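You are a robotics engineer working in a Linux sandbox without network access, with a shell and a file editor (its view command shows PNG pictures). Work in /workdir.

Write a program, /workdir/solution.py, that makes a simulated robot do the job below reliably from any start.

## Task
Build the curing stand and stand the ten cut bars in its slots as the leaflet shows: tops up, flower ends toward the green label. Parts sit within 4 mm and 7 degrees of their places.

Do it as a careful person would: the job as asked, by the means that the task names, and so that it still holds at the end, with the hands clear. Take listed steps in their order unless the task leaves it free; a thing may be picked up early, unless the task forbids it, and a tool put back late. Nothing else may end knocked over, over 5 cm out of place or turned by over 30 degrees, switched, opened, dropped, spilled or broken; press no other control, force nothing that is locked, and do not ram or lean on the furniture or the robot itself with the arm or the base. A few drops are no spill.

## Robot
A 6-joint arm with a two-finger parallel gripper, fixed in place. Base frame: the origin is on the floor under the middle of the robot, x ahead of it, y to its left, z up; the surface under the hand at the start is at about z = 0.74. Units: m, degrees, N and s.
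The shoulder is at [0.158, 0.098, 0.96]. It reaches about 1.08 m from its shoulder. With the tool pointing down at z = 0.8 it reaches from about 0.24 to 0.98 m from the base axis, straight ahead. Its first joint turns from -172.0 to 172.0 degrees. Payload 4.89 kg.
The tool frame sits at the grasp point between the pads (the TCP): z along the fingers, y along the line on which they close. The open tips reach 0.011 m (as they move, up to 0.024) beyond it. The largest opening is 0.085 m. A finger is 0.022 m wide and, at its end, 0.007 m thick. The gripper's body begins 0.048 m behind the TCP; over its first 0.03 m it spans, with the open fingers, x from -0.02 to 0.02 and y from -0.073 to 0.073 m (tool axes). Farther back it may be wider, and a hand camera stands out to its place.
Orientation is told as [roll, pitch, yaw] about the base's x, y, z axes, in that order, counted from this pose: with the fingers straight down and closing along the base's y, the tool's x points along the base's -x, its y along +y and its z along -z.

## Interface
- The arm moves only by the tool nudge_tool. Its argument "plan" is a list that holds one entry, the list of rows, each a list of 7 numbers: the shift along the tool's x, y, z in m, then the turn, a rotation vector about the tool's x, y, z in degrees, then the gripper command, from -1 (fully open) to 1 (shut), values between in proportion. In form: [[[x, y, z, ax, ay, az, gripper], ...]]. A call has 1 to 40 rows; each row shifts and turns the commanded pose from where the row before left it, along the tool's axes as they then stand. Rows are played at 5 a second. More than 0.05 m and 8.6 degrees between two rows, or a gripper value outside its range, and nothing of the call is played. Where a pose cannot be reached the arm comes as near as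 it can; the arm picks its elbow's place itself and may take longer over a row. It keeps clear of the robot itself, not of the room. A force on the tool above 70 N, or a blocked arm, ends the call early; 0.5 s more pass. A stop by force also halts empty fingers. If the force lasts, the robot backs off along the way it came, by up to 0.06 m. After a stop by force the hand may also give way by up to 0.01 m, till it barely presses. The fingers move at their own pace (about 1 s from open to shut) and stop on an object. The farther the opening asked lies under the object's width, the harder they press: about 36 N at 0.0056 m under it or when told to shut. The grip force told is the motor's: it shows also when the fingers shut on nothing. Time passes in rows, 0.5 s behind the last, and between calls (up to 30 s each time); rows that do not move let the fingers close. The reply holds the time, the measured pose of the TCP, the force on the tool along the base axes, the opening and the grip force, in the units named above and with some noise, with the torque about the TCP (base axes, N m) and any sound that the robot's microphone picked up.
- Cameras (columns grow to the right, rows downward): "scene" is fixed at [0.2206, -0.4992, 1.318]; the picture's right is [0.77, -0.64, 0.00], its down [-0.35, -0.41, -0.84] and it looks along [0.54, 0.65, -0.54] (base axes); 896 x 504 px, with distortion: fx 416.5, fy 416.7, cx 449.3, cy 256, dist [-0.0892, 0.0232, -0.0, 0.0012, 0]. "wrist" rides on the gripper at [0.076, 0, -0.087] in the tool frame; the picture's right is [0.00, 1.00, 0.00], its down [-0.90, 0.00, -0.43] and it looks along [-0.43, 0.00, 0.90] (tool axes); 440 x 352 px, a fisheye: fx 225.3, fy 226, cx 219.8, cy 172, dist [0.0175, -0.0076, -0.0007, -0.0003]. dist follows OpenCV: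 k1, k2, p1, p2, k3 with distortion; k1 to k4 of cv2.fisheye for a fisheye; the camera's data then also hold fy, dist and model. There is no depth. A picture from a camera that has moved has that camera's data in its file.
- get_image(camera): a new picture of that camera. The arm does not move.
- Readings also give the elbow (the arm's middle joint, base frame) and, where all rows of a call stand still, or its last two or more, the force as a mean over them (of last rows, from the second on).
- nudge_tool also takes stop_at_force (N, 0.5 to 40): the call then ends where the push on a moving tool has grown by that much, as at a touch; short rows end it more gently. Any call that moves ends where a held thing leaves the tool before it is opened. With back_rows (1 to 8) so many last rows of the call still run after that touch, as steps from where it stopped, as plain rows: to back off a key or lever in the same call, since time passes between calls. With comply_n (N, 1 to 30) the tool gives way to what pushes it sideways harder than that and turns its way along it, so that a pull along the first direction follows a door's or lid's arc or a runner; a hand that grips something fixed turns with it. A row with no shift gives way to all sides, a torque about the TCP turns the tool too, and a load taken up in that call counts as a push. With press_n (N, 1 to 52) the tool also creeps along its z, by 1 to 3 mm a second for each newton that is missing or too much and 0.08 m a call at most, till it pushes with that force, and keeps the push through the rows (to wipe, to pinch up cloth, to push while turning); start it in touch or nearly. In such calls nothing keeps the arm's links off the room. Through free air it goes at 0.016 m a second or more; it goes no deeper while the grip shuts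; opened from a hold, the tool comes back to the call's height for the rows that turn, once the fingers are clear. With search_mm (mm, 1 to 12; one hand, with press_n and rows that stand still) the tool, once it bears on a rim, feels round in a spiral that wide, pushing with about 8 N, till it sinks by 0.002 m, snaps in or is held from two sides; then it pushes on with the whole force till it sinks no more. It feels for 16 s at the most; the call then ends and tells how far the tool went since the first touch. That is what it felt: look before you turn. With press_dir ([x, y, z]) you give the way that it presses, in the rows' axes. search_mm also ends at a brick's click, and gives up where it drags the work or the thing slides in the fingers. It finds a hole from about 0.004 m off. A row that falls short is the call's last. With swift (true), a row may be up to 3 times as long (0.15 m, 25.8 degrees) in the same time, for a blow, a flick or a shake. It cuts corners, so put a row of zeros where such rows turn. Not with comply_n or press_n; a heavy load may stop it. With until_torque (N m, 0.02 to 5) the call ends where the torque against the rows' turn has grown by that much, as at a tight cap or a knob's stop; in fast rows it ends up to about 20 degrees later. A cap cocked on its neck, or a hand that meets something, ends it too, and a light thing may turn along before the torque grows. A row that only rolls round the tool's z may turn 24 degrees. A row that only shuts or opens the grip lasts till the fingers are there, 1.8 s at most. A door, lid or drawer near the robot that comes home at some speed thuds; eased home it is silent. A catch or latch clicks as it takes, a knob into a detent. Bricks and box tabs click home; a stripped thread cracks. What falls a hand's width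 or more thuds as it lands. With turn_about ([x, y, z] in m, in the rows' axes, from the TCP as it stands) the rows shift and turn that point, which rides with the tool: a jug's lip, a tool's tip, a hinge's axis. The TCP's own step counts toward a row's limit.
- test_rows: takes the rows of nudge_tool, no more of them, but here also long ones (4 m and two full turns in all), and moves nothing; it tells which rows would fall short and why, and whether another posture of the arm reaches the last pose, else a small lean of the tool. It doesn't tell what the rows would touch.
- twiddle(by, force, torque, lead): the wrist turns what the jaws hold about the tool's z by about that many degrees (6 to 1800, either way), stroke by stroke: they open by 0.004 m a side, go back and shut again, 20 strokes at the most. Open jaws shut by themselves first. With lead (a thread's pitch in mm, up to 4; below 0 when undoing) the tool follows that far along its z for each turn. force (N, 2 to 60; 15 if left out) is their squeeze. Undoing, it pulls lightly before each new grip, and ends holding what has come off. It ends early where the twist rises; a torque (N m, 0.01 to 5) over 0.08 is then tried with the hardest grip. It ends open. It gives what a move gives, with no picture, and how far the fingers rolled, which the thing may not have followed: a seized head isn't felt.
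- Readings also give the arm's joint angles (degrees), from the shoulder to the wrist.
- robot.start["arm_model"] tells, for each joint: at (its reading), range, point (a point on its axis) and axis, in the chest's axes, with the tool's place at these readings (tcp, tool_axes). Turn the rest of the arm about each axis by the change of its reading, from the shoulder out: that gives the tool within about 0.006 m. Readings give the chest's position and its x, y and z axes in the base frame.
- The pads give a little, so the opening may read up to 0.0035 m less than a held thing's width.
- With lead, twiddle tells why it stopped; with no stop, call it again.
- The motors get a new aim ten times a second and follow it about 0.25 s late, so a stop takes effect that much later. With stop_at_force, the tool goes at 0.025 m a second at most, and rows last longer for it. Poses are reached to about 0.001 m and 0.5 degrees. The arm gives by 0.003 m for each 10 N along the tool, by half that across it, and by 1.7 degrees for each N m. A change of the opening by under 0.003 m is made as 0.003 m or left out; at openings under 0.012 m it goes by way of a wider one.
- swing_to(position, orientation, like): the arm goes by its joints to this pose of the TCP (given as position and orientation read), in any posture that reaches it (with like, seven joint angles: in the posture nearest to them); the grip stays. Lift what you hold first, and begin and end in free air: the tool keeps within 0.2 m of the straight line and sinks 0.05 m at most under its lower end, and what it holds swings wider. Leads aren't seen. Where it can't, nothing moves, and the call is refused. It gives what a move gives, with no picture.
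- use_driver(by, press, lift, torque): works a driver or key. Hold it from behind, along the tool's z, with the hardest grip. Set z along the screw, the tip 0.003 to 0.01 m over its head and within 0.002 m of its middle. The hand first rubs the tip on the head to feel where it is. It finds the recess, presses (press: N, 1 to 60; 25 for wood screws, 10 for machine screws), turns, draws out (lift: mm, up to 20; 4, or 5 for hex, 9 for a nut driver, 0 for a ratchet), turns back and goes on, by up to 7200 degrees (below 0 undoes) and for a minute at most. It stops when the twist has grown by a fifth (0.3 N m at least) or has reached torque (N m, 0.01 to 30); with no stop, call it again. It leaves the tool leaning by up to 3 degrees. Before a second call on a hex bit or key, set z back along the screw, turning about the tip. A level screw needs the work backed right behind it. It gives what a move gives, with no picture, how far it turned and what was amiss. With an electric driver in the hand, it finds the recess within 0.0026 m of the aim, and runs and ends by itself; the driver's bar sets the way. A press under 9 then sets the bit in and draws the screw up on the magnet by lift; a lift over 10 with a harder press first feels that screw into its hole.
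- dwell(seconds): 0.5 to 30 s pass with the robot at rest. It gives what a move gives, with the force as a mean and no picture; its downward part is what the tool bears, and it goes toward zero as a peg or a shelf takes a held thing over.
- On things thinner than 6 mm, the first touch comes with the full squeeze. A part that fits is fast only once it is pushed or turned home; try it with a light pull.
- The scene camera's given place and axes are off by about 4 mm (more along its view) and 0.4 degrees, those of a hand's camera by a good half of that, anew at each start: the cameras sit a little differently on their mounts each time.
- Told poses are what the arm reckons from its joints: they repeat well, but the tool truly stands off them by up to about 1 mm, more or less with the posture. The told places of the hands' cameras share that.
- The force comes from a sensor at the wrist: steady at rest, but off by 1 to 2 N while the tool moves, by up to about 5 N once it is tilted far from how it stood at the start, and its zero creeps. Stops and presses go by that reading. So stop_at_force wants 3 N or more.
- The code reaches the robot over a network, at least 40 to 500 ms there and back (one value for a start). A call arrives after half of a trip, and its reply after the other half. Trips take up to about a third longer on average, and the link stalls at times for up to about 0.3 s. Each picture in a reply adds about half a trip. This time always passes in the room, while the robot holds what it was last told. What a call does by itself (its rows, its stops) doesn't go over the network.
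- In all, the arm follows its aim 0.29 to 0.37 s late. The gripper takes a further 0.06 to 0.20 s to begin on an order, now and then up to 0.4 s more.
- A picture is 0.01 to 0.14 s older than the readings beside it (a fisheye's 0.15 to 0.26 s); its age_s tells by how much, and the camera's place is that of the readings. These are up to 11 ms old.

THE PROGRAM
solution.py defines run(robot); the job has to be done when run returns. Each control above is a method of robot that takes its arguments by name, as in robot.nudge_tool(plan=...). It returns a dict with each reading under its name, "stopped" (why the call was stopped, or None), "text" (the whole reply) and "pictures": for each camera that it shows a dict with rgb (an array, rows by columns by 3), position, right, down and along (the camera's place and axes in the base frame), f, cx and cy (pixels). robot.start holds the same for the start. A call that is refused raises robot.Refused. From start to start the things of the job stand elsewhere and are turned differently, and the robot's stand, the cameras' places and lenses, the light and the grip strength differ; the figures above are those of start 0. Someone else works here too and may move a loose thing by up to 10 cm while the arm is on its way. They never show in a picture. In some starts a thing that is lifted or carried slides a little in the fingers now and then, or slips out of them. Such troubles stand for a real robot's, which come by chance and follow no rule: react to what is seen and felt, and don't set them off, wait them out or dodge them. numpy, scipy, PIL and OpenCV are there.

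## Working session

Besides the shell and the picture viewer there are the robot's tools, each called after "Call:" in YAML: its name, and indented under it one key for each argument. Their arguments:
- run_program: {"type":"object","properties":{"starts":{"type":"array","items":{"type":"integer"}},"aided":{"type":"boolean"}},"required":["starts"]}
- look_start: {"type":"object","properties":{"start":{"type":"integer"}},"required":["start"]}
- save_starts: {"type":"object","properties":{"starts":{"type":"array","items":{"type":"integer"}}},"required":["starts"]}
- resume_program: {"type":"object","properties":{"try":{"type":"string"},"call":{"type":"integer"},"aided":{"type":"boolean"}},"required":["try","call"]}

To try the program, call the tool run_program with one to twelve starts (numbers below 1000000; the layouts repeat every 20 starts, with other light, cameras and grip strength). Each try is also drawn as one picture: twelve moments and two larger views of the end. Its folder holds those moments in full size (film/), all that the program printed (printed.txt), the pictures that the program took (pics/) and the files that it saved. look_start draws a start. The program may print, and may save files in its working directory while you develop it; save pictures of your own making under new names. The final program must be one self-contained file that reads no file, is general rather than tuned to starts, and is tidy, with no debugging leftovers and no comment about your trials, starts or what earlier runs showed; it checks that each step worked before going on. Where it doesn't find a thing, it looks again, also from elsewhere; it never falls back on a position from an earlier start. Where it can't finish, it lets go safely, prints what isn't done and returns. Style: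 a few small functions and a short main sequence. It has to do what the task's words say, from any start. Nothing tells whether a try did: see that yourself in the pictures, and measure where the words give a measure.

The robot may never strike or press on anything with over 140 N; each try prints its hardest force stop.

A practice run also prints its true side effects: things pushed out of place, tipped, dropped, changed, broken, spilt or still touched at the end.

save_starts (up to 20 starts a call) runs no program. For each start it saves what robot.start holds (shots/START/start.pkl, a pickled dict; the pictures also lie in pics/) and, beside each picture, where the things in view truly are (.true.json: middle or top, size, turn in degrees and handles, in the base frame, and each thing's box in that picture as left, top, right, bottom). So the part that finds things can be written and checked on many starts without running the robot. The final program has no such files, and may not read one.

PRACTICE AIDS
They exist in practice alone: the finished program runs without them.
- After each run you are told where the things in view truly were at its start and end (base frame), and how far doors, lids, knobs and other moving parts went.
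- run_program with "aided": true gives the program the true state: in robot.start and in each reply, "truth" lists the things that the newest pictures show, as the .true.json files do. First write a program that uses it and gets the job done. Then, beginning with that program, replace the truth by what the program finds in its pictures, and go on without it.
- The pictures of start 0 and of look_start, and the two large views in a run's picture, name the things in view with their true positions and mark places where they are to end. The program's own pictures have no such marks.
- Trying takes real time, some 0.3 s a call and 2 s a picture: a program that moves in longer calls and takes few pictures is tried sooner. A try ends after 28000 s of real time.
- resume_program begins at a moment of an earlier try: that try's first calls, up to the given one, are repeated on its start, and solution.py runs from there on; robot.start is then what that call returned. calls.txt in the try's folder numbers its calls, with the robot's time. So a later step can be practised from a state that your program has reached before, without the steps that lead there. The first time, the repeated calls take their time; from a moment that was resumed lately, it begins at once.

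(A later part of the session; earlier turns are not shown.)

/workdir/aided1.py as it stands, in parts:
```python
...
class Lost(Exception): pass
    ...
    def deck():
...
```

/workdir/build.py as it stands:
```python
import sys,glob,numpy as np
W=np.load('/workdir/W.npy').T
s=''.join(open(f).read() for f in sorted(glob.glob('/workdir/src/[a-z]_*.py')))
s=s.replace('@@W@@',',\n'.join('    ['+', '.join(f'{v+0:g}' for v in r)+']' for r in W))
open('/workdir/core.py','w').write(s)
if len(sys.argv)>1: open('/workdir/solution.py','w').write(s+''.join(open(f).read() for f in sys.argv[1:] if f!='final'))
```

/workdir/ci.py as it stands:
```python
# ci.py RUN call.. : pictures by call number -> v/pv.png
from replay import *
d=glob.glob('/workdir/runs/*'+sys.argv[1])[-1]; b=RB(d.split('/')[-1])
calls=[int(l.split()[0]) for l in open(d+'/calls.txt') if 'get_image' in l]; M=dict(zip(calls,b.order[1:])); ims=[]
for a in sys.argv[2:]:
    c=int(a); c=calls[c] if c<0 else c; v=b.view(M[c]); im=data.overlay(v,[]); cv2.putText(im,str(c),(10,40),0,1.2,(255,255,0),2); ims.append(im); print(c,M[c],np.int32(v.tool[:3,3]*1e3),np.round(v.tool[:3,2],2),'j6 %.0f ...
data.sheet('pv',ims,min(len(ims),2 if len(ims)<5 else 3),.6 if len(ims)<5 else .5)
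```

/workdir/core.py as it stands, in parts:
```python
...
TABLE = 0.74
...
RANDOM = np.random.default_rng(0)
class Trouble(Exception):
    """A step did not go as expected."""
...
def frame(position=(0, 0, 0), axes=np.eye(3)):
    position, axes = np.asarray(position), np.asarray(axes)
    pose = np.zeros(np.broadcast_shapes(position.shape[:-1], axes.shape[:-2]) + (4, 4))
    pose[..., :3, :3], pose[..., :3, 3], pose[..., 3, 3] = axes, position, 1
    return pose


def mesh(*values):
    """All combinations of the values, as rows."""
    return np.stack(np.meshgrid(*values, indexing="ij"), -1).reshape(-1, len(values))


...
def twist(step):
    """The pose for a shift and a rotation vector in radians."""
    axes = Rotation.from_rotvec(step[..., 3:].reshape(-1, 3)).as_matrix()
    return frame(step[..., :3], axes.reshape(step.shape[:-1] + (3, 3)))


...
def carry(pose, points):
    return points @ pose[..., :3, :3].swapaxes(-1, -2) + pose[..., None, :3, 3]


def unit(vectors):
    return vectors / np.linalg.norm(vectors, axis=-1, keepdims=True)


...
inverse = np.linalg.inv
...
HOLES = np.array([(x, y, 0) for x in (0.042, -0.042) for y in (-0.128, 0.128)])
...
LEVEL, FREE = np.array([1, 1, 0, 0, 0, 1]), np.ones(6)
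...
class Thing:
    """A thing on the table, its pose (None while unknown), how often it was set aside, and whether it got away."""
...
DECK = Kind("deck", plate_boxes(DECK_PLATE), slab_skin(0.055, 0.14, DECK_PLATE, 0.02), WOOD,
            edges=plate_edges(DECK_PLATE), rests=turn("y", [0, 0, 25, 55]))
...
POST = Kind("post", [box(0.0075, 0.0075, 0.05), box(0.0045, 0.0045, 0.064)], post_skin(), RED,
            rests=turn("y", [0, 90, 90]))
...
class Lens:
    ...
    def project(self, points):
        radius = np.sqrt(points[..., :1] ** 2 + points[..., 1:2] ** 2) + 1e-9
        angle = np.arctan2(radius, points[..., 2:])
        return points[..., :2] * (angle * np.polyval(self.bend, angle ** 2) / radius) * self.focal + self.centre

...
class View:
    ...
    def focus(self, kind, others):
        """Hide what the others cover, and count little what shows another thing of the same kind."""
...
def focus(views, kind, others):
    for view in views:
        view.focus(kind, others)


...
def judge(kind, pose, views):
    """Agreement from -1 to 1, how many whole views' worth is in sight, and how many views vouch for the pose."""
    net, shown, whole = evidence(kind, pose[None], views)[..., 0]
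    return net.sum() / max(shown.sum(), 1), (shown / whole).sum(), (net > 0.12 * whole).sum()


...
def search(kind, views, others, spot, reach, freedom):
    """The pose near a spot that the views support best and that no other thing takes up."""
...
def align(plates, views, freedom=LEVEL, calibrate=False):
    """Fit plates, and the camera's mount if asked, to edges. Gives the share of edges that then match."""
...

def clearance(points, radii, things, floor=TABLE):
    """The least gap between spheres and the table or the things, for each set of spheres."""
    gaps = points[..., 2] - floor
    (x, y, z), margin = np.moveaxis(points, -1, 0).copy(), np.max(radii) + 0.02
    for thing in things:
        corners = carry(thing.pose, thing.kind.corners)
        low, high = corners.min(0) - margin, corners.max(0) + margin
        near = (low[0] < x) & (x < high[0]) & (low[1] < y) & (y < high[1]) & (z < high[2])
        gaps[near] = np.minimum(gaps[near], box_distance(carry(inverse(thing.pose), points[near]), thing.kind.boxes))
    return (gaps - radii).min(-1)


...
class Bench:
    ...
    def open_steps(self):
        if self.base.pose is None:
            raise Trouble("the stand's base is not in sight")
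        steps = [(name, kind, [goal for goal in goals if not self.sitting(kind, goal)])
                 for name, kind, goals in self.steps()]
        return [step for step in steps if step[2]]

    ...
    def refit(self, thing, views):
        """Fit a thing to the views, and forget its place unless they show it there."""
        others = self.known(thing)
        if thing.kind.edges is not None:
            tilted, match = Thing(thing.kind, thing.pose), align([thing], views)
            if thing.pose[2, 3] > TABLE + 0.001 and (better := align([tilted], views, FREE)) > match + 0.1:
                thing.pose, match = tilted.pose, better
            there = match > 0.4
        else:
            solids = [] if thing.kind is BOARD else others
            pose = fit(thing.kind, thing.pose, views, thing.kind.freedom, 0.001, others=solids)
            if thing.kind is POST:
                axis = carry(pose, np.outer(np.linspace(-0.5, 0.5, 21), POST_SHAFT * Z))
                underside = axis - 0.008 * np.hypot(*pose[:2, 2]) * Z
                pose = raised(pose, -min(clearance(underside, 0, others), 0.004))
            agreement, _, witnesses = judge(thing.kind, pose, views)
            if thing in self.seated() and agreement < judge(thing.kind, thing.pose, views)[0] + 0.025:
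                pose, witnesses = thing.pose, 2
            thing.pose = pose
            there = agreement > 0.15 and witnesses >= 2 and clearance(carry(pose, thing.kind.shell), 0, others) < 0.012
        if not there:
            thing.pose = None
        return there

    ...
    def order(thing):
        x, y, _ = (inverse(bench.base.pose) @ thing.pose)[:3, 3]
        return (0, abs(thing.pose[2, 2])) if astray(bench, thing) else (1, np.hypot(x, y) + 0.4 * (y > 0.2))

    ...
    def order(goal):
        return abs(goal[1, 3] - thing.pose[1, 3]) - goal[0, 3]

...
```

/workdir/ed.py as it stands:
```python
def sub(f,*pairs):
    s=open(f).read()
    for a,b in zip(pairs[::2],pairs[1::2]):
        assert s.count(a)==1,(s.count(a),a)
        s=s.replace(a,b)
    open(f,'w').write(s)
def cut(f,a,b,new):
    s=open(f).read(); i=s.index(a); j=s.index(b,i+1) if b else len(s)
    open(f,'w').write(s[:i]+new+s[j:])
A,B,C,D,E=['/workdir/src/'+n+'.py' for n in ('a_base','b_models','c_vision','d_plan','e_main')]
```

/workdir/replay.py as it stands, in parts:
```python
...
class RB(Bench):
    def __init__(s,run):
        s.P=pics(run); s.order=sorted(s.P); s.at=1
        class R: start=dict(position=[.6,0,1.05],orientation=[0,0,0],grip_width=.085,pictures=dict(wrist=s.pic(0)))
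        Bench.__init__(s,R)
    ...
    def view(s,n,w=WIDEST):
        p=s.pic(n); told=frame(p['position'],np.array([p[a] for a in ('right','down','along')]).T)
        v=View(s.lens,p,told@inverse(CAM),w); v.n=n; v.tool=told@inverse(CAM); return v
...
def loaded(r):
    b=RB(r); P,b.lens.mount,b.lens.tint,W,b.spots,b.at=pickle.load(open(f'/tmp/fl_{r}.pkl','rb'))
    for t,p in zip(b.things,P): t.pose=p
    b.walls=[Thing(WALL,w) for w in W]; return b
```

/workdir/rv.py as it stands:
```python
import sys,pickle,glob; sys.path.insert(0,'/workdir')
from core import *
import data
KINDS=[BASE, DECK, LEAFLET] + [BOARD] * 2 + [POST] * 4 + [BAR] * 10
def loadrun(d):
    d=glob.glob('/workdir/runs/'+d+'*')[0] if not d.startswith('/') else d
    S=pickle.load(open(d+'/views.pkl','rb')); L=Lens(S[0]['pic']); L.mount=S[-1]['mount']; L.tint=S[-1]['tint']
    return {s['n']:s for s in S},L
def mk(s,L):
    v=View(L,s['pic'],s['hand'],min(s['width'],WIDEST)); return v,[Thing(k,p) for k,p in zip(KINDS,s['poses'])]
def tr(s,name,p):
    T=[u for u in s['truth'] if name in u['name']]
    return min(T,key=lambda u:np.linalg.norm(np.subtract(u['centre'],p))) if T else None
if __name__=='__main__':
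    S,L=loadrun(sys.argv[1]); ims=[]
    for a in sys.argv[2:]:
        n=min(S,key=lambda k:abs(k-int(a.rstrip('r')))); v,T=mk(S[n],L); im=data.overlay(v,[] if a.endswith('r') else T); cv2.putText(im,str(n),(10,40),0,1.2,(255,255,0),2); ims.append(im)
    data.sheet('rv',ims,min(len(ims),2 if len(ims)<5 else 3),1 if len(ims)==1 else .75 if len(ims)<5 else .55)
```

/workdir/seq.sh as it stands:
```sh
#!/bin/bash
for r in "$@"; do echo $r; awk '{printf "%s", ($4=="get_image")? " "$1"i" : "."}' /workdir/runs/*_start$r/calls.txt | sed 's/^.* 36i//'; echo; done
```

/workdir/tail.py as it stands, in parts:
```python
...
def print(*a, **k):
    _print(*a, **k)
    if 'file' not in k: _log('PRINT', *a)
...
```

Call:
resume_program:
  try: "034_start1039"
  call: 230
  aided: true

```text
start 1039: the program ran to its end; ended at 585 s after 0 calls; force stops 0; side effects: none; picture: runs/035_start1039/film.png
truly, at the start (base frame, m): curing stand base middle [0.723, -0.054, 0.756], turned -90.0 degrees; upper deck middle [0.567, -0.026, 0.753], turned -95.0 degrees; cut soap bar middle [0.636, 0.381, 0.788], turned -82.0 degrees; cut soap bar middle [0.643, 0.332, 0.788], turned -82.0 degrees; cut soap bar middle [0.65, 0.282, 0.788], turned -82.0 degrees; cut soap bar middle [0.656, 0.232, 0.788], turned -82.0 degrees; cut soap bar middle [0.663, 0.183, 0.788], turned -82.0 degrees; stand post middle [0.752, 0.336, 0.815], turned -82.0 degrees; stand post middle [0.762, 0.257, 0.815], turned -82.0 degrees; cut soap bar middle [0.652, -0.244, 0.788], turned -91.0 degrees; cut soap bar middle [0.651, -0.294, 0.788], turned -91.0 degrees; cut soap bar middle [0.65, -0.344, 0.788], turned -91.0 degrees; cut soap bar middle [0.649, -0.394, 0.788],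 turned -91.0 degrees; cut soap bar middle [0.648, -0.444, 0.788], turned -91.0 degrees; stand post middle [0.759, -0.306, 0.815], turned -91.0 degrees; stand post middle [0.757, -0.386, 0.815], turned -91.0 degrees
truly, at the end (base frame, m): curing stand base middle [0.724, -0.054, 0.756], turned -90.0 degrees; upper deck middle [0.723, -0.054, 0.871], turned -90.0 degrees; cut soap bar middle [0.636, 0.381, 0.788], turned -82.0 degrees; cut soap bar middle [0.721, 0.103, 0.766], turned -90.0 degrees; cut soap bar middle [0.722, -0.054, 0.908], turned -90.0 degrees; cut soap bar middle [0.723, -0.099, 0.908], turned -90.0 degrees; cut soap bar middle [0.724, -0.144, 0.908], turned -90.0 degrees; stand post middle [0.681, 0.074, 0.808], turned -149.0 degrees; stand post middle [0.765, 0.074, 0.808], turned -48.0 degrees; cut soap bar middle [0.724, 0.036, 0.796], turned -90.0 degrees; cut soap bar middle [0.724, -0.009, 0.796], turned -90.0 degrees; cut soap bar middle [0.724, -0.053, 0.796], turned -90.0 degrees; cut soap bar middle [0.725, -0.098, 0.796], turned -90.0 degrees; cut soap bar middle [0.724, -0.144, 0.796], turned -89.0 degrees; stand post middle [0.766, -0.181, 0.808], turned -98.0 degrees; stand post middle [0.682, -0.182, 0.808], turned -125.0 degrees
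^
  File "solution.py", line 1303, in run
    bench, setbacks, undone = Bench(robot), 0, ["everything"]
                              ~~~~~^^^^^^^
  File "solution.py", line 869, in __init__
    self.robot, self.arm, self.lens = robot, Arm(robot), Lens(robot.start["pictures"]["wrist"])
                                                              ~~~~~~~~~~~~~~~~~~~~~~~^^^^^^^^^
KeyError: 'wrist'
```

View /workdir/v/f.png

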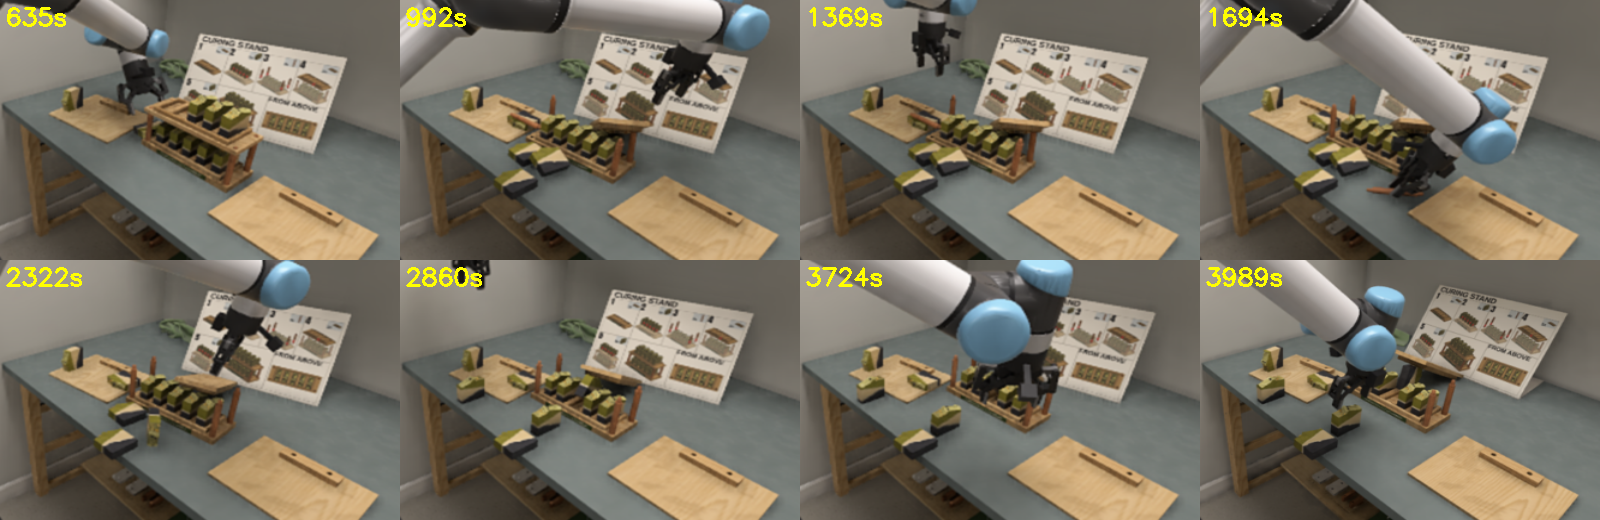

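Call:
resume_program:
  try: "034_start1039"
  call: 231
  aided: true

```text
start 1039: the program ran to its end; ended at 762 s after 67 calls; force stops 0; side effects: none; picture: runs/036_start1039/film.png
truly, at the start (base frame, m): curing stand base middle [0.723, -0.054, 0.756], turned -90.0 degrees; upper deck middle [0.567, -0.026, 0.753], turned -95.0 degrees; cut soap bar middle [0.636, 0.381, 0.788], turned -82.0 degrees; cut soap bar middle [0.643, 0.332, 0.788], turned -82.0 degrees; cut soap bar middle [0.65, 0.282, 0.788], turned -82.0 degrees; cut soap bar middle [0.656, 0.232, 0.788], turned -82.0 degrees; cut soap bar middle [0.663, 0.183, 0.788], turned -82.0 degrees; stand post middle [0.752, 0.336, 0.815], turned -82.0 degrees; stand post middle [0.762, 0.257, 0.815], turned -82.0 degrees; cut soap bar middle [0.652, -0.244, 0.788], turned -91.0 degrees; cut soap bar middle [0.651, -0.294, 0.788], turned -91.0 degrees; cut soap bar middle [0.65, -0.344, 0.788], turned -91.0 degrees; cut soap bar middle [0.649, -0.394, 0.788], turned -91.0 degrees; cut soap bar middle [0.648, -0.444, 0.788], turned -91.0 degrees; stand post middle [0.759, -0.306, 0.815], turned -91.0 degrees; stand post middle [0.757, -0.386, 0.815], turned -91.0 degrees
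truly, at the end (base frame, m): curing stand base middle [0.724, -0.054, 0.756], turned -90.0 degrees; upper deck middle [0.723, -0.054, 0.871], turned -90.0 degrees; cut soap bar middle [0.722, 0.036, 0.908], turned -90.0 degrees; cut soap bar middle [0.725, -0.008, 0.908], turned -90.0 degrees; cut soap bar middle [0.722, -0.054, 0.908], turned -90.0 degrees; cut soap bar middle [0.723, -0.099, 0.908], turned -90.0 degrees; cut soap bar middle [0.724, -0.144, 0.908], turned -90.0 degrees; stand post middle [0.681, 0.074, 0.808], turned -149.0 degrees; stand post middle [0.765, 0.074, 0.808], turned -48.0 degrees; cut soap bar middle [0.724, 0.036, 0.796], turned -90.0 degrees; cut soap bar middle [0.724, -0.009, 0.796], turned -90.0 degrees; cut soap bar middle [0.724, -0.053, 0.796], turned -90.0 degrees; cut soap bar middle [0.725, -0.098, 0.796], turned -90.0 degrees; cut soap bar middle [0.724, -0.144, 0.796], turned -89.0 degrees; stand post middle [0.766, -0.181, 0.808], turned -98.0 degrees; stand post middle [0.682, -0.182, 0.808], turned -125.0 degrees
The stand is built and holds all ten bars.
```

```bash
cd /workdir && awk '$2>3600 {printf "%s", ($4=="get_image")? " "$1"i@"int($2) : "."}' runs/034_start1039/calls.txt; echo; ./py sm.py 036 | cut -c1-200
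```

```text
. 1193i@3601. 1195i@3605. 1197i@3610. 1199i@3629. 1201i@3633. 1203i@3637. 1205i@3642. 1207i@3646. 1209i@3650. 1211i@3655. 1213i@3660. 1215i@3664. 1217i@3668. 1219i@3678. 1221i@3683. 1223i@3687. 1225i@3692. 1227i@3701. 1229i@3706. 1231i@3710. 1233i@3714. 1235i@3724. 1237i@3728. 1239i@3732. 1241i@3741.. 1244i@3756.... 1249i@3768. 1251i@3772. 1253i@3776. 1255i@3780. 1257i@3796. 1259i@3800. 1261i@3805. 1263i@3809. 1265i@3827. 1267i@3832. 1269i@3836. 1271i@3840. 1273i@3844. 1275i@3848. 1277i@3855. 1279i@3859. 1281i@3863. 1283i@3867. 1285i@3885. 1287i@3889. 1289i@3894. 1291i@3898.. 1294i@3924. 1296i@3933. 1298i@3937. 1300i@3941. 1302i@3955.. 1305i@3962. 1307i@3968.. 1310i@3976.....
== 036_start1039
16 bar* 78 -36>-20 w78.3 (-0.3 -0.4 1.5)t91 dz2.2
35 bar 78 +30>+60 w78.0 d.53(1.3 -1.1) (-0.0 -0.5 4.5)t2 > (-0.0 -0.2 2.0) r0.5 dz2.1
46 bar 40 +49>-40 d.91(1.6 -0.3) (1.4 -0.2 0.8)t1 dz0.9
  !67 The stand is built and holds all ten bars. <cpu 23>
```

```bash
cd /workdir; ./py ci.py 034_start1039 1241 1244 1291 1294 1300 1302 1305 1307 1310
```

```text
1241 1314 [606  21 940] [ 0.37 -0.16 -0.91] j6 -166
1244 1317 [812  -6 914] [-0.29 -0.01 -0.96] j6 -7
1291 1364 [814  -7 940] [ 0.21  0.01 -0.98] j6 166
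1294 1368 [594 -68 940] [ 0.34 -0.23 -0.91] j6 -166
1300 1374 [ 567 -173  940] [ 0.17  0.13 -0.98] j6 -74
1302 1376 [590 -21 853] [-0.01  0.21 -0.98] j6 67
1305 1379 [590 -21 793] [-0.01  0.21 -0.98] j6 67
1307 1381 [788 -18 854] [ 0.02  0.17 -0.98] j6 75
1310 1384 [597 -23 834] [-0.1   0.21 -0.97] j6 67
```

View /workdir/v/pv.png

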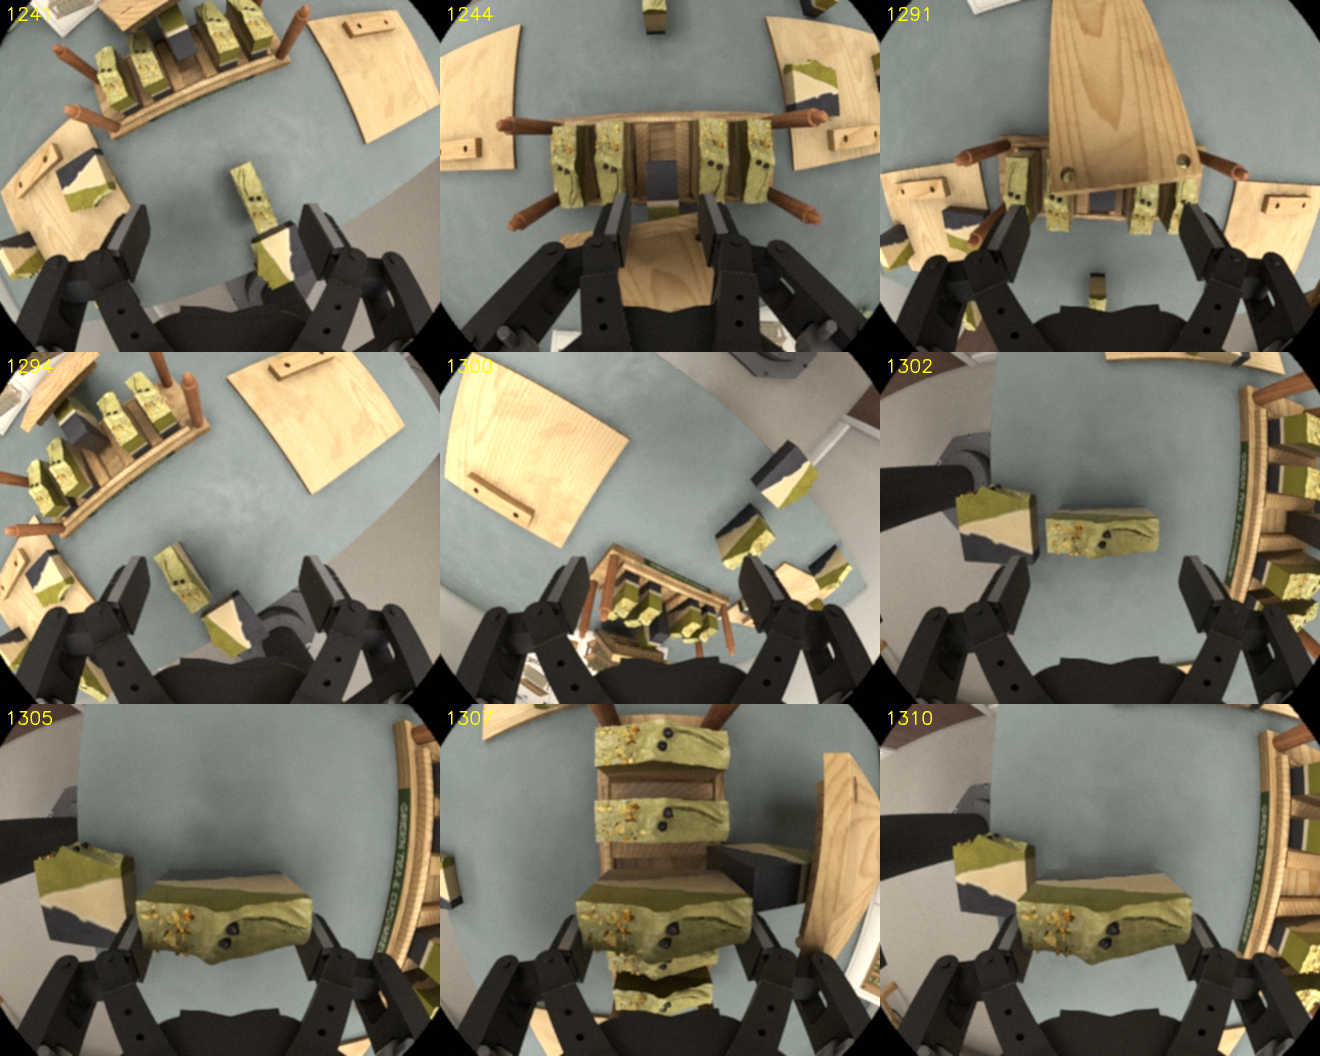

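```bash
cd /workdir && cat > t2.py <<'E'
from replay import *
b=loaded('034_start1039'); d='/workdir/runs/034_start1039'
calls=[int(l.split()[0]) for l in open(d+'/calls.txt') if 'get_image' in l]; M=dict(zip(calls,b.order[1:]))
P=[b.base.pose,frame((.789,-.007,TABLE))]; out=[]
for c in calls:
    if c<300: continue
    v=b.view(M[c]); v.focus(None,[])
    s=[sum(judge(POST,p@frame(h+.068*Z),[v])[0] for h in HOLES[[0,2]]) for p in P]
    k='old' if s[0]>max(s[1]+1,.3) else 'new' if s[1]>max(s[0]+1,.3) else None
    if k:
        if out and out[-1][0]==k: out[-1][2]=c
        else: out.append([k,c,c])
print(out)
lo,hi=out[0][2],out[-1][1]
print(''.join(' %si'%l.split()[0] if 'get_image' in l else '.' for l in open(d+'/calls.txt') if lo-25<=int(l.split()[0])<=hi+10))
E
./py t2.py
```

```text
[['new', 366, 826], ['old', 875, 875], ['new', 880, 1300]]
. 802i.. 805i.. 808i..... 814i. 816i. 818i. 820i. 822i. 824i. 826i. 828i. 830i. 832i. 834i. 836i. 838i. 840i. 842i. 844i. 846i. 848i. 850i. 852i. 854i. 856i. 858i. 860i. 862i. 864i.. 867i. 869i..... 875i.. 878i. 880i. 882i. 884i. 886i. 888i. 890i
```

```bash
cd /workdir && cat > t2.py <<'E'
from replay import *
b=loaded('034_start1039'); d='/workdir/runs/034_start1039'
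calls=[int(l.split()[0]) for l in open(d+'/calls.txt') if 'get_image' in l]; M=dict(zip(calls,b.order[1:]))
G=mesh(np.linspace(1.0,.6,260),np.linspace(.2,-.26,299),.758); ims=[]
E=list(map(int,sys.argv[1:]))
for lo,hi in zip(E,E[1:]):
    def q(c):
        p=b.P[M[c]]; r=np.array([.76,-.03,.76])-p['position']; return unit(r)@p['along']-unit(r)[2]+2*min(p['position'][2],1.05)
    c=max((c for c in calls if lo<=c<hi),key=q); v=b.view(M[c])
    im=cv2.remap(v.rgb[...,::-1].copy(),np.float32(b.lens.project(carry(inverse(v.camera),G))).reshape(260,299,2),None,1)
    cv2.rectangle(im,(int((.2-.086)*650),int((1-.778)*650)),(int((.2+.194)*650),int((1-.668)*650)),(255,0,255),1)
    cv2.putText(im,str(c),(5,25),0,.8,(0,0,255),2); ims.append(im)
cv2.imwrite('v/f.png',np.vstack([np.hstack(ims[:4]),np.hstack(ims[4:8])]))
E
./py t2.py 320 450 600 750 830 900 1000 1100 1200;  ./seq.sh 1039 | tr ' ' '\n' | awk -F i '$1>600 && length($2)>1 {printf "%s ", $0}'
```

```text
(no output)
```

View /workdir/v/f.png

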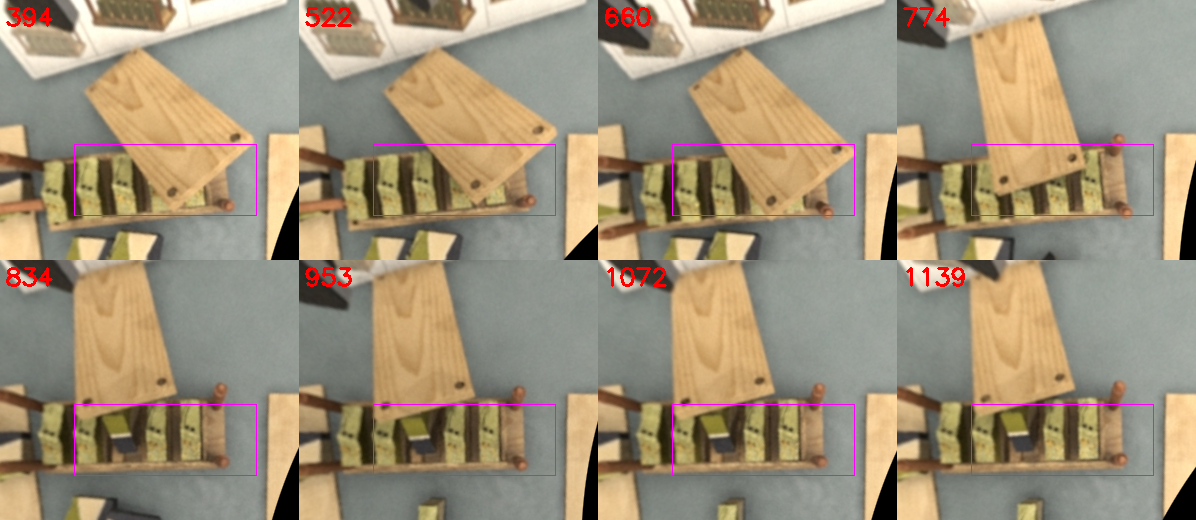

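Call:
resume_program:
  try: "034_start1039"
  call: 258
  aided: true

```text
start 1039: the program ran to its end; ended at 2171 s after 487 calls; force stops 0; side effects: none; picture: runs/037_start1039/film.png
truly, at the start (base frame, m): curing stand base middle [0.723, -0.054, 0.756], turned -90.0 degrees; upper deck middle [0.567, -0.026, 0.753], turned -95.0 degrees; cut soap bar middle [0.636, 0.381, 0.788], turned -82.0 degrees; cut soap bar middle [0.643, 0.332, 0.788], turned -82.0 degrees; cut soap bar middle [0.65, 0.282, 0.788], turned -82.0 degrees; cut soap bar middle [0.656, 0.232, 0.788], turned -82.0 degrees; cut soap bar middle [0.663, 0.183, 0.788], turned -82.0 degrees; stand post middle [0.752, 0.336, 0.815], turned -82.0 degrees; stand post middle [0.762, 0.257, 0.815], turned -82.0 degrees; cut soap bar middle [0.652, -0.244, 0.788], turned -91.0 degrees; cut soap bar middle [0.651, -0.294, 0.788], turned -91.0 degrees; cut soap bar middle [0.65, -0.344, 0.788], turned -91.0 degrees; cut soap bar middle [0.649, -0.394, 0.788], turned -91.0 degrees; cut soap bar middle [0.648, -0.444, 0.788], turned -91.0 degrees; stand post middle [0.759, -0.306, 0.815], turned -91.0 degrees; stand post middle [0.757, -0.386, 0.815], turned -91.0 degrees
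truly, at the end (base frame, m): curing stand base middle [0.725, -0.061, 0.756], turned -91.0 degrees; upper deck middle [0.889, -0.043, 0.792], turned -71.0 degrees; cut soap bar middle [0.636, 0.381, 0.788], turned -82.0 degrees; cut soap bar middle [0.693, 0.197, 0.787], turned 180.0 degrees; cut soap bar middle [0.932, -0.028, 0.779], turned -71.0 degrees; stand post middle [0.685, 0.068, 0.808], turned -147.0 degrees; stand post middle [0.769, 0.067, 0.808], turned -56.0 degrees; cut soap bar middle [0.726, 0.029, 0.796], turned -91.0 degrees; cut soap bar middle [0.725, -0.016, 0.796], turned -91.0 degrees; cut soap bar middle [0.726, -0.061, 0.796], turned -90.0 degrees; cut soap bar middle [0.726, -0.106, 0.796], turned -90.0 degrees; cut soap bar middle [0.724, -0.15, 0.796], turned -91.0 degrees; stand post middle [0.766, -0.189, 0.808], turned -164.0 degrees; stand post middle [0.682, -0.188, 0.808], turned -125.0 degrees; bar board middle [0.683, -0.344, 0.752], turned -91.0 degrees; curing stand leaflet middle [1.06, -0.005, 0.873], turned -70.0 degrees
Looking again: no deck can be taken
Looking again: no deck can be taken
Looking again: no deck can be taken
Looking again: no deck can be taken
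Looking again: no deck can be taken
Looking again: no deck can be taken
Looking again: no deck can be taken
Not done: upper deck (1 missing), upper bars (5 missing)
```

```bash
cd /workdir && ./py sm.py 037 | cut -c1-230 | head -70
```

```text
== 037_start1039 d.30(-2.1 14.2) d.25(2.7 14.7) d.24(1.7 13.9) d.30(-2.1 14.5) d.31(-1.9 13.7) d.27(1.3 -17.9) d.35(0.7 -12.8) d.28(1.3 -17.9) d.32(1.0 -13.0) d.05(-171.3 27.1) d.35(-131.9 -102.3) d.35(-131.9 -102.3) b.44(1.1 -0.3
  36 survey [ 0.932 -0.122] 8s missing ['deck', 'bar']
36 bar* 78 +48>-40 w78.0 (1.4 -0.4 -0.4)t2 dz0.4 d.09(-21.1 -142.9) d.13(14.6 -0.0) d.30(14.6 1.9) d.01(-306.4 87.0)
  55 survey [ 0.725 -0.054] 8s missing ['deck', 'bar', 'bar', 'bar'] d.08(-13.4 -257.9) d.16(22.2 7.0) d.15(-148.4 242.5) d.22(-149.9 242.3) <FOUND bar(951 -46 806) e(3.4 22.5 27.2) tilt 90> d.11(-157.5 245.5) d.19(-146.6 241.9)
  75 survey [ 0.948 -0.039] 11s missing ['deck', 'bar', 'bar'] d.17(4.8 47.6) d.03(41.4 -259.7) d.03(42.4 -260.4) d.04(41.3 -260.4) d.04(38.1 -261.7)
  83 survey [ 0.984 -0.115] 9s missing ['deck', 'bar', 'bar'] d.06(-37.0 -283.7) d.06(-38.9 -283.8) d.35(16.0 -25.2) d.35(16.0 -25.2) d.02(-62.5 -326.3) d.02(-63.0 -326.1) d.05(-41.0 -285.5) d.08(-39.6 -284.2)
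  91 survey [ 0.934 -0.075] 9s missing ['deck', 'bar', 'bar', 'bar']
  !91 no deck can be taken d.05(7.5 -51.3) d.12(-183.5 -289.8) d.14(-178.5 -276.7) d.04(6.3 -52.6) d.04(8.6 -52.9)
  99 survey [ 0.926 -0.141] 8s missing ['deck', 'bar', 'bar', 'bar'] d.06(-18.5 -155.0) d.28(16.0 3.4) d.45(21.8 3.0) <FOUND deck(911 -40 769) e(21.8 3.0 -22.6) tilt 108> <FOUND post(823 -191 758) e(-0.2 -0.0 0.6) tilt 101>
  107 survey [ 0.726 -0.061] 12s missing ['bar', 'bar', 'bar'] d.21(21.5 3.9) d.32(22.9 3.6) d.06(-7.5 -256.2) d.05(-6.4 -256.0)
  127 survey [ 0.951 -0.042] 6s missing ['deck', 'bar', 'bar', 'bar'] d.08(-83.3 135.9) d.20(18.6 5.7) d.09(-79.7 134.1) <FOUND bar(952 -48 795) e(4.4 21.0 15.9) tilt 90> d.08(-78.4 124.9)
  135 survey [ 0.96  -0.029] 9s missing ['deck', 'bar', 'bar'] d.05(-5.9 -337.2) d.07(70.6 -190.2) d.07(71.6 -190.4) d.02(6.6 -342.5) d.04(-17.4 -264.6)
  143 survey [ 0.976 -0.113] 9s missing ['deck', 'bar', 'bar'] d.27(39.3 -33.0) d.15(5.7 54.9) d.17(6.3 53.5) d.24(44.3 -47.5) <FOUND bar(953 -47 795) e(4.8 21.9 16.1) tilt 90> d.22(48.0 -59.3)
  151 survey [ 0.986 -0.114] 7s missing ['deck', 'bar', 'bar']
151 post 32 +7>+75 b.48(1.6 -7.2) (-0.1 -1.4 -1.3)t180 > (-0.1 -1.4 -0.9) r0.0 dz-0.6 d.12(75.0 -139.4) d.21(3.8 37.1) d.25(11.0 39.2) d.13(69.4 -124.2) d.12(77.0 -144.5)
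  172 survey [ 0.726 -0.061] 10s missing ['deck', 'bar', 'bar'] d.02(-14.5 -286.3) d.35(9.9 -13.3) d.35(9.9 -13.3) d.07(31.3 -132.4) d.11(-13.9 -290.1)
  192 survey [ 0.992 -0.114] 6s missing ['deck', 'bar', 'bar'] d.21(51.6 -68.9) d.28(-74.3 180.1) d.27(-74.7 180.0) d.14(69.3 -120.4) <FOUND bar(955 -48 797) e(7.4 20.6 18.4) tilt 90> d.18(55.6 -80.5)
  200 survey [ 0.987 -0.113] 7s missing ['deck', 'bar', 'bar']
  !200 no deck can be taken d.22(48.3 -61.4) d.06(-7.3 -285.8) d.07(-5.4 -284.0) d.25(42.6 -44.8) d.23(48.1 -60.8) <FOUND bar(953 -43 799) e(20.9 -14.5 20.1) tilt 90>
  208 survey [ 0.926 -0.048] 7s missing ['deck', 'bar', 'bar'] d.10(71.6 -154.4) d.30(18.2 1.5) d.10(69.6 -147.4)
  216 survey [ 0.726 -0.061] 9s missing ['deck', 'bar', 'bar'] d.04(15.3 -29.8) d.04(-136.6 -279.2) d.07(-141.4 -287.8) d.05(18.0 -37.2) d.07(16.7 -28.7)
  236 survey [ 0.94  -0.138] 6s missing ['deck', 'bar', 'bar', 'bar'] d.02(-24.4 -283.1) d.14(25.3 -0.1) d.16(25.5 -1.2) d.07(-81.3 136.1) d.08(51.1 -260.5) d.19(50.4 -260.6) <FOUND bar(949 -48 802) e(1.5 21.4 23.1) tilt 90>
  244 survey [ 0.966 -0.03 ] 7s missing ['deck', 'bar', 'bar'] d.09(-15.3 -291.8) d.02(58.5 -237.7) d.02(58.1 -238.5) d.01(-28.0 -288.3) d.05(20.0 -50.1) <FOUND bar(968 -109 781) e(6.2 2.6 2.3) tilt 90>
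  252 survey [ 0.989 -0.113] 7s missing ['deck', 'bar'] d.07(-14.1 -290.5) d.35(2.4 -56.6) d.35(2.4 -56.6) d.19(-77.7 -290.5) d.24(-74.1 -290.9) d.06(-18.3 -296.2)
  260 survey [ 1.006 -0.171] 6s missing ['deck', 'bar', 'bar'] d.28(29.5 -3.5) d.35(1.9 -78.3) d.35(1.9 -78.3) d.19(43.8 -48.7)
  268 survey [ 0.971 -0.112] 6s missing ['deck', 'bar', 'bar']
  !268 no deck can be taken d.06(1.4 -11.6) d.08(-0.5 -3.6) d.10(2.0 -2.2) d.05(17.1 -33.9) d.05(17.7 -31.4)
  276 survey [ 0.931 -0.104] 7s missing ['deck', 'bar', 'bar', 'bar'] d.11(85.5 -189.5) d.34(22.6 7.6) d.47(22.9 10.4) <FOUND deck(912 -33 761) e(22.9 10.4 -31.5) tilt 108>
  284 survey [ 0.726 -0.061] 7s missing ['bar', 'bar', 'bar'] d.31(22.6 11.6) d.32(22.7 11.7) d.05(-29.9 -286.3) d.03(45.7 -119.3) <FOUND bar(953 -46 805) e(5.1 23.0 25.9) tilt 90>
  304 survey [ 0.988 -0.111] 4s missing ['deck', 'bar', 'bar'] d.03(-43.6 -292.0) d.35(-1.2 -1.4) d.35(-1.2 -1.4) d.06(29.9 -145.6) d.06(27.6 -153.7)
  312 survey [ 0.983 -0.111] 7s missing ['deck', 'bar', 'bar'] d.12(-70.5 132.7) d.14(9.2 42.3) d.19(6.8 41.1) d.13(-76.2 132.9) <FOUND bar(953 -44 798) e(5.1 25.0 18.6) tilt 90> d.12(-70.6 131.9)
  320 survey [ 0.991 -0.112] 8s missing ['deck', 'bar', 'bar']
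  !320 no deck can be taken d.10(-13.3 -289.1) d.00(-82.7 -267.0) d.00(-82.7 -267.0) d.15(90.4 -222.0) d.13(89.9 -223.2)
  328 survey [ 0.942 -0.039] 6s missing ['deck', 'bar', 'bar', 'bar'] d.29(20.2 4.9) d.43(22.9 3.5) <FOUND deck(912 -39 766) e(22.9 3.5 -25.6) tilt 108>
  336 survey [ 0.726 -0.061] 8s missing ['bar', 'bar', 'bar'] d.17(21.8 7.0) d.19(21.6 6.6) d.14(-26.0 -259.4) d.16(-28.7 -261.3) <FOUND bar(951 -45 795) e(3.4 23.9 15.9) tilt 90>
  356 survey [ 0.965 -0.027] 6s missing ['deck', 'bar', 'bar'] d.35(5.1 -85.1) d.35(5.1 -85.1) d.05(17.8 -130.5)
  364 survey [ 0.98  -0.111] 6s missing ['deck', 'bar', 'bar'] d.06(21.5 -75.9) d.39(14.6 -2.1) d.55(14.2 -3.2) <FOUND deck(903 -46 757) e(14.2 -3.2 -34.6) tilt 108> d.47(14.4 -3.1) d.45(14.3 -3.2) <FOUND bar(964 -83 818) e(16.0 -
  368 survey [ 0.986 -0.111] 5s missing ['bar', 'bar'] d.27(13.2 -5.8) d.34(14.5 -11.3) d.39(39.8 -32.1) <FOUND bar(966 -83 826) e(18.3 -13.8 47.2) tilt 90> d.04(-78.9 328.3) d.04(-78.2 327.7) <FOUND bar(967 -86 808) e(18.7 -17.0 
  374 survey [ 0.954 -0.008] 6s missing ['deck', 'bar', 'bar']
  !374 no deck can be taken d.03(-31.6 366.0) d.21(20.3 8.8) d.21(22.2 12.3) d.13(-158.7 317.5) d.15(-152.6 321.2) <FOUND bar(937 -32 782) e(5.4 -3.9 3.5) tilt 90> d.14(80.5 399.3) d.14(79.6 401.1) <FOUND bar(950 -46 805) e(1.7 23
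  382 survey [0.943 0.055] 10s missing ['deck', 'bar', 'bar'] d.07(78.9 -179.6) d.33(21.3 4.8) d.57(26.4 5.9) <FOUND deck(915 -37 751) e(26.4 5.9 -41.0) tilt 108>
  390 survey [ 0.726 -0.061] 9s missing ['bar', 'bar'] d.36(27.1 3.7) d.31(-101.2 -248.8) d.31(-101.6 -248.1) <FOUND bar(966 -98 784) e(4.0 13.9 5.1) tilt 90> d.07(-25.7 -265.8) <FOUND bar(946 -37 809) e(14.0 -9.5 30.0) tilt 90>
  410 survey [ 0.989 -0.109] 8s missing ['deck', 'bar'] d.25(14.7 4.3) <FOUND deck(883 -47 797) e(-6.3 -3.6 5.0) tilt 108>
  418 survey [ 0.707 -0.041] 10s missing ['bar']
  426 survey [ 0.709 -0.066] 7s missing ['bar'] d.43(-5.5 -2.5) d.50(-8.4 -3.8) d.42(-5.5 -2.5) d.49(-8.4 -3.8)
  434 survey [ 0.919 -0.038] 5s missing ['bar'] <NOPLAN 4s bar(960 -98 784) e(-1.9 14.1 5.3) tilt 90> <NOPLAN 0s deck(884 -45 800) e(-5.5 -2.5 7.6) tilt 108> <NOPLAN 4s bar(944 -38 804) e(11.7 -10.1 25.3) tilt 90>
  !434 no deck can be taken d.54(-5.9 -2.9) d.54(-6.0 -3.0) d.53(-9.5 -4.3)
  442 survey [0.879 0.115] 5s missing ['bar']
  450 survey [ 0.726 -0.061] 8s missing ['bar']
  470 survey [ 0.709 -0.075] 8s missing ['bar'] d.58(-6.4 -3.6) d.59(-6.4 -3.6) d.59(-6.4 -3.6) d.59(-6.5 -3.6)
  478 survey [ 0.709 -0.075] 10s missing ['bar']
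  487 survey [ 0.708 -0.094] 7s missing ['bar'] <NOPLAN 5s bar(960 -98 784) e(-1.9 14.1 5.3) tilt 90> <NOPLAN 0s deck(883 -47 797) e(-6.4 -3.6 4.8) tilt 108> <NOPLAN 4s bar(944 -35 800) e(11.7 -7.3 20.5) tilt 90>
  !487 no deck can be taken
  !487 Not done: upper deck (1 missing), upper bars (5 missing) <cpu 400>
```

```bash
cd /workdir; cat chaos.py | cut -c1-260; grep -l "FOUND deck" runs/*/log.txt | while read f; do echo $f $(grep "FOUND deck" $f | head -2 | cut -c1-75); done
```

```text
_P = dict(drop=dict(bar=.25, post=.3, deck=.25), slide=dict(bar=.15, post=.4, deck=.3))
_travel = Bench.travel
def _chaos(self, goal, held=None, grasp=None):
    R = _S.setdefault('rng', np.random.default_rng(int(abs(sum(self.robot.start['position'])) * 1e5)))
    arm = self.arm
    if held and not getattr(held, 'hit', 0):
        held.hit = 1; u = R.random(); k = held.kind.name
        if u < _P['drop'][k]:
            way = route(arm.aim, goal, round(arm.width, 3), self.known(held), cargo(held.kind, grasp, arm.aim)); P = [arm.aim]
            if way:
                for g in way: P += [*between(P[-1], g, .025)]
                P = P[:R.integers(2, len(P)) + 1][:32]
                if k != 'deck':
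                    for s in R.permutation([-1, 1]):
                        q = raised(frame(P[-1][:3, 3], Rotation.from_rotvec(s * .55 * unit(np.cross(P[-1][:3, 1], Z))).as_matrix() @ P[-1][:3, :3]), .02)
                        if room(between(P[-1], q, .01), round(arm.width, 3), self.known(held), [carry(inverse(grasp), held.kind.shell)], .01).min() > 0: P += [*between(P[-1], q, .025), q, q]; break
                P = np.array(P); st = inverse(P[:-1]) @ P[1:]
                rows = np.c_[st[:, :3, 3], Rotation.from_matrix(st[:, :3, :3]).as_rotvec(degrees=True), np.ones(len(st))]
                rows[-2:, 6] = max(-1, 1 - 2 * (arm.width + .005) / WIDEST)
                arm.note(self.robot.nudge_tool(plan=[rows.tolist()])); arm.aim = P[-1]; arm.opening = round(min(WIDEST, arm.width), 3)
                _log('DROP at', np.round(P[-1, :3, 3], 3)); raise Trouble('test drop')
        elif u < _P['drop'][k] + _P['slide'][k]:
            d = R.uniform(.003, .02) * (.3 if k == 'deck' else 1); r = R.uniform(-5, 5) * (R.random() < .6)
            if posture(raised(arm.aim, d) @ turn('y', r))[0]:
                arm.grip(min(WIDEST, arm.width + .008)); arm.move(raised(arm.aim, d) @ turn('y', r)); arm.grip(0); _log('SLIDE %.0f %.0f' % (d * 1e3, r))
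    _travel(self, goal, held, grasp)
Bench.travel = _chaos
runs/017_start2/log.txt [588 1512] FOUND deck(518 56 753) e(-0.2 -1.8 0.0) tilt 0
runs/020_start12/log.txt [254 513] FOUND deck(526 72 753) e(-0.7 1.0 0.0) tilt 0
runs/032_start7/log.txt [292 740] FOUND deck(525 -39 753) e(0.6 0.3 0.0) tilt 0
runs/033_start1/log.txt [241 505] FOUND deck(537 -38 753) e(1.0 -0.7 0.0) tilt 0
runs/033_start13/log.txt [261 540] FOUND deck(541 17 753) e(-1.0 0.8 0.0) tilt 0
runs/033_start18/log.txt [239 540] FOUND deck(591 -85 753) e(0.6 0.4 0.0) tilt 0
runs/033_start7/log.txt [239 605] FOUND deck(524 -39 753) e(0.5 0.3 0.0) tilt 0
runs/037_start1039/log.txt [107 993] FOUND deck(911 -40 769) e(21.8 3.0 -22.6) tilt 108 [284 1527] FOUND deck(912 -33 761) e(22.9 10.4 -31.5) tilt 108
```

```bash
cd /workdir && cat > t1.py <<'E'
from ed import *
sub(E,'''            tilted, match = Thing(thing.kind, thing.pose), align([thing], views)
            if thing.pose[2, 3] > TABLE + 0.001 and (better := align([tilted], views, FREE)) > match + 0.1:
                thing.pose, match = tilted.pose, better
            there = match > 0.4
''','''            there = (align_aloft(thing, views) if thing.pose[2, 3] > TABLE + 0.001 else align([thing], views)) > 0.4
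''','''        if self.base.pose is None:
            raise Trouble("the stand's base is not in sight")
''','''        for plate in (self.base, self.deck):
            if plate.pose is None:
                raise Trouble(f"the {plate.kind.name} is not in sight")
''')
sub(C,'def clearance(','''def align_aloft(plate, views):
    """Align a plate that may be tilted, from several starting poses if it matches badly."""
    start, match = plate.pose, align([plate], views)
    for _ in range(30):
        tilted = Thing(plate.kind, start)
        if (better := align([tilted], views, FREE)) > 1.12 * match:
            plate.pose, match = tilted.pose, better
        if match > 0.65:
            break
        start = plate.pose @ twist(RANDOM.normal(size=6) * (0.007, 0.007, 0.012, 0.08, 0.1, 0.03))
    return match


def clearance(''')
E
python3 t1.py; python3 build.py; cat > t2.py <<'E'
from rv import *
import core,time
S,L=loadrun('037'); ks=sorted(S)
for a in (0,4):
    V=[mk(S[k],L)[0] for k in ks[a:a+4]]; T=mk(S[ks[0]],L)[1]; deck=T[1]; O=[t for t in T if t.pose is not None and t is not deck]; focus(V,DECK,O); p0=deck.pose
    f=lambda p:(np.int32(p[:3,3]*1e3).tolist(),np.int32(Rotation.from_matrix(p[:3,:3]).as_rotvec(degrees=True)).tolist())
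    print(ks[a],{k:v for k,v in tr(S[ks[a]],'deck',p0[:3,3]).items() if k in('centre','tilt','yaw')})
    for i in range(4):
        deck.pose=p0; t=time.time(); m=align_aloft(deck,V); print(' from seat %.2f %.1fs'%(m,time.time()-t),f(deck.pose),end=' | ')
        deck.pose=s=search(DECK,V,O,p0[:3,3],.17,FREE)
        if s is not None: m=align_aloft(deck,V); print('search',f(s),'%.2f'%m,f(deck.pose))
        else: print()
E
./py t2.py
```

```text
2 {'centre': [0.724, -0.07, 0.859], 'yaw': -91.0, 'tilt': 6}
 from seat 0.86 0.8s ([725, -72, 846], [-6, 0, -1]) | search ([725, -61, 846], [0, 13, 178]) 0.86 ([724, -72, 846], [0, 9, 178])
 from seat 0.87 0.6s ([724, -72, 846], [-6, 0, 0]) | search ([583, -119, 788], [-72, -2, 160]) 0.18 ([603, -119, 772], [-33, -3, 171])
 from seat 0.69 2.4s ([725, -71, 837], [-2, 0, 0]) | search ([725, -63, 846], [4, 12, 178]) 0.87 ([724, -72, 846], [0, 9, 178])
 from seat 0.87 0.6s ([724, -72, 846], [-6, 0, 0]) | search ([765, -251, 802], [-105, 27, 112]) 0.37 ([768, -260, 809], [-124, 22, 94])
10 {'centre': [0.724, -0.07, 0.859], 'yaw': -91.0, 'tilt': 6}
 from seat 0.28 4.9s ([717, -57, 873], [-5, 3, -1]) | search ([656, -82, 848], [71, 0, -163]) 0.40 ([643, -89, 839], [93, -3, -150])
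 from seat 0.33 4.9s ([726, -58, 846], [-6, -4, 0]) | search ([710, -274, 786], [-52, 34, 100]) 0.35 ([704, -256, 803], [-70, 29, 93])
 from seat 0.49 4.6s ([725, -72, 843], [-4, 0, 0]) | search ([650, 67, 785], [11, 74, -12]) 0.41 ([680, 77, 807], [9, 84, -5])
 from seat 0.31 4.3s ([726, -43, 841], [-5, 0, 0]) | search ([648, 125, 839], [66, -9, -151]) 0.23 ([656, 117, 831], [67, -8, -149])
```

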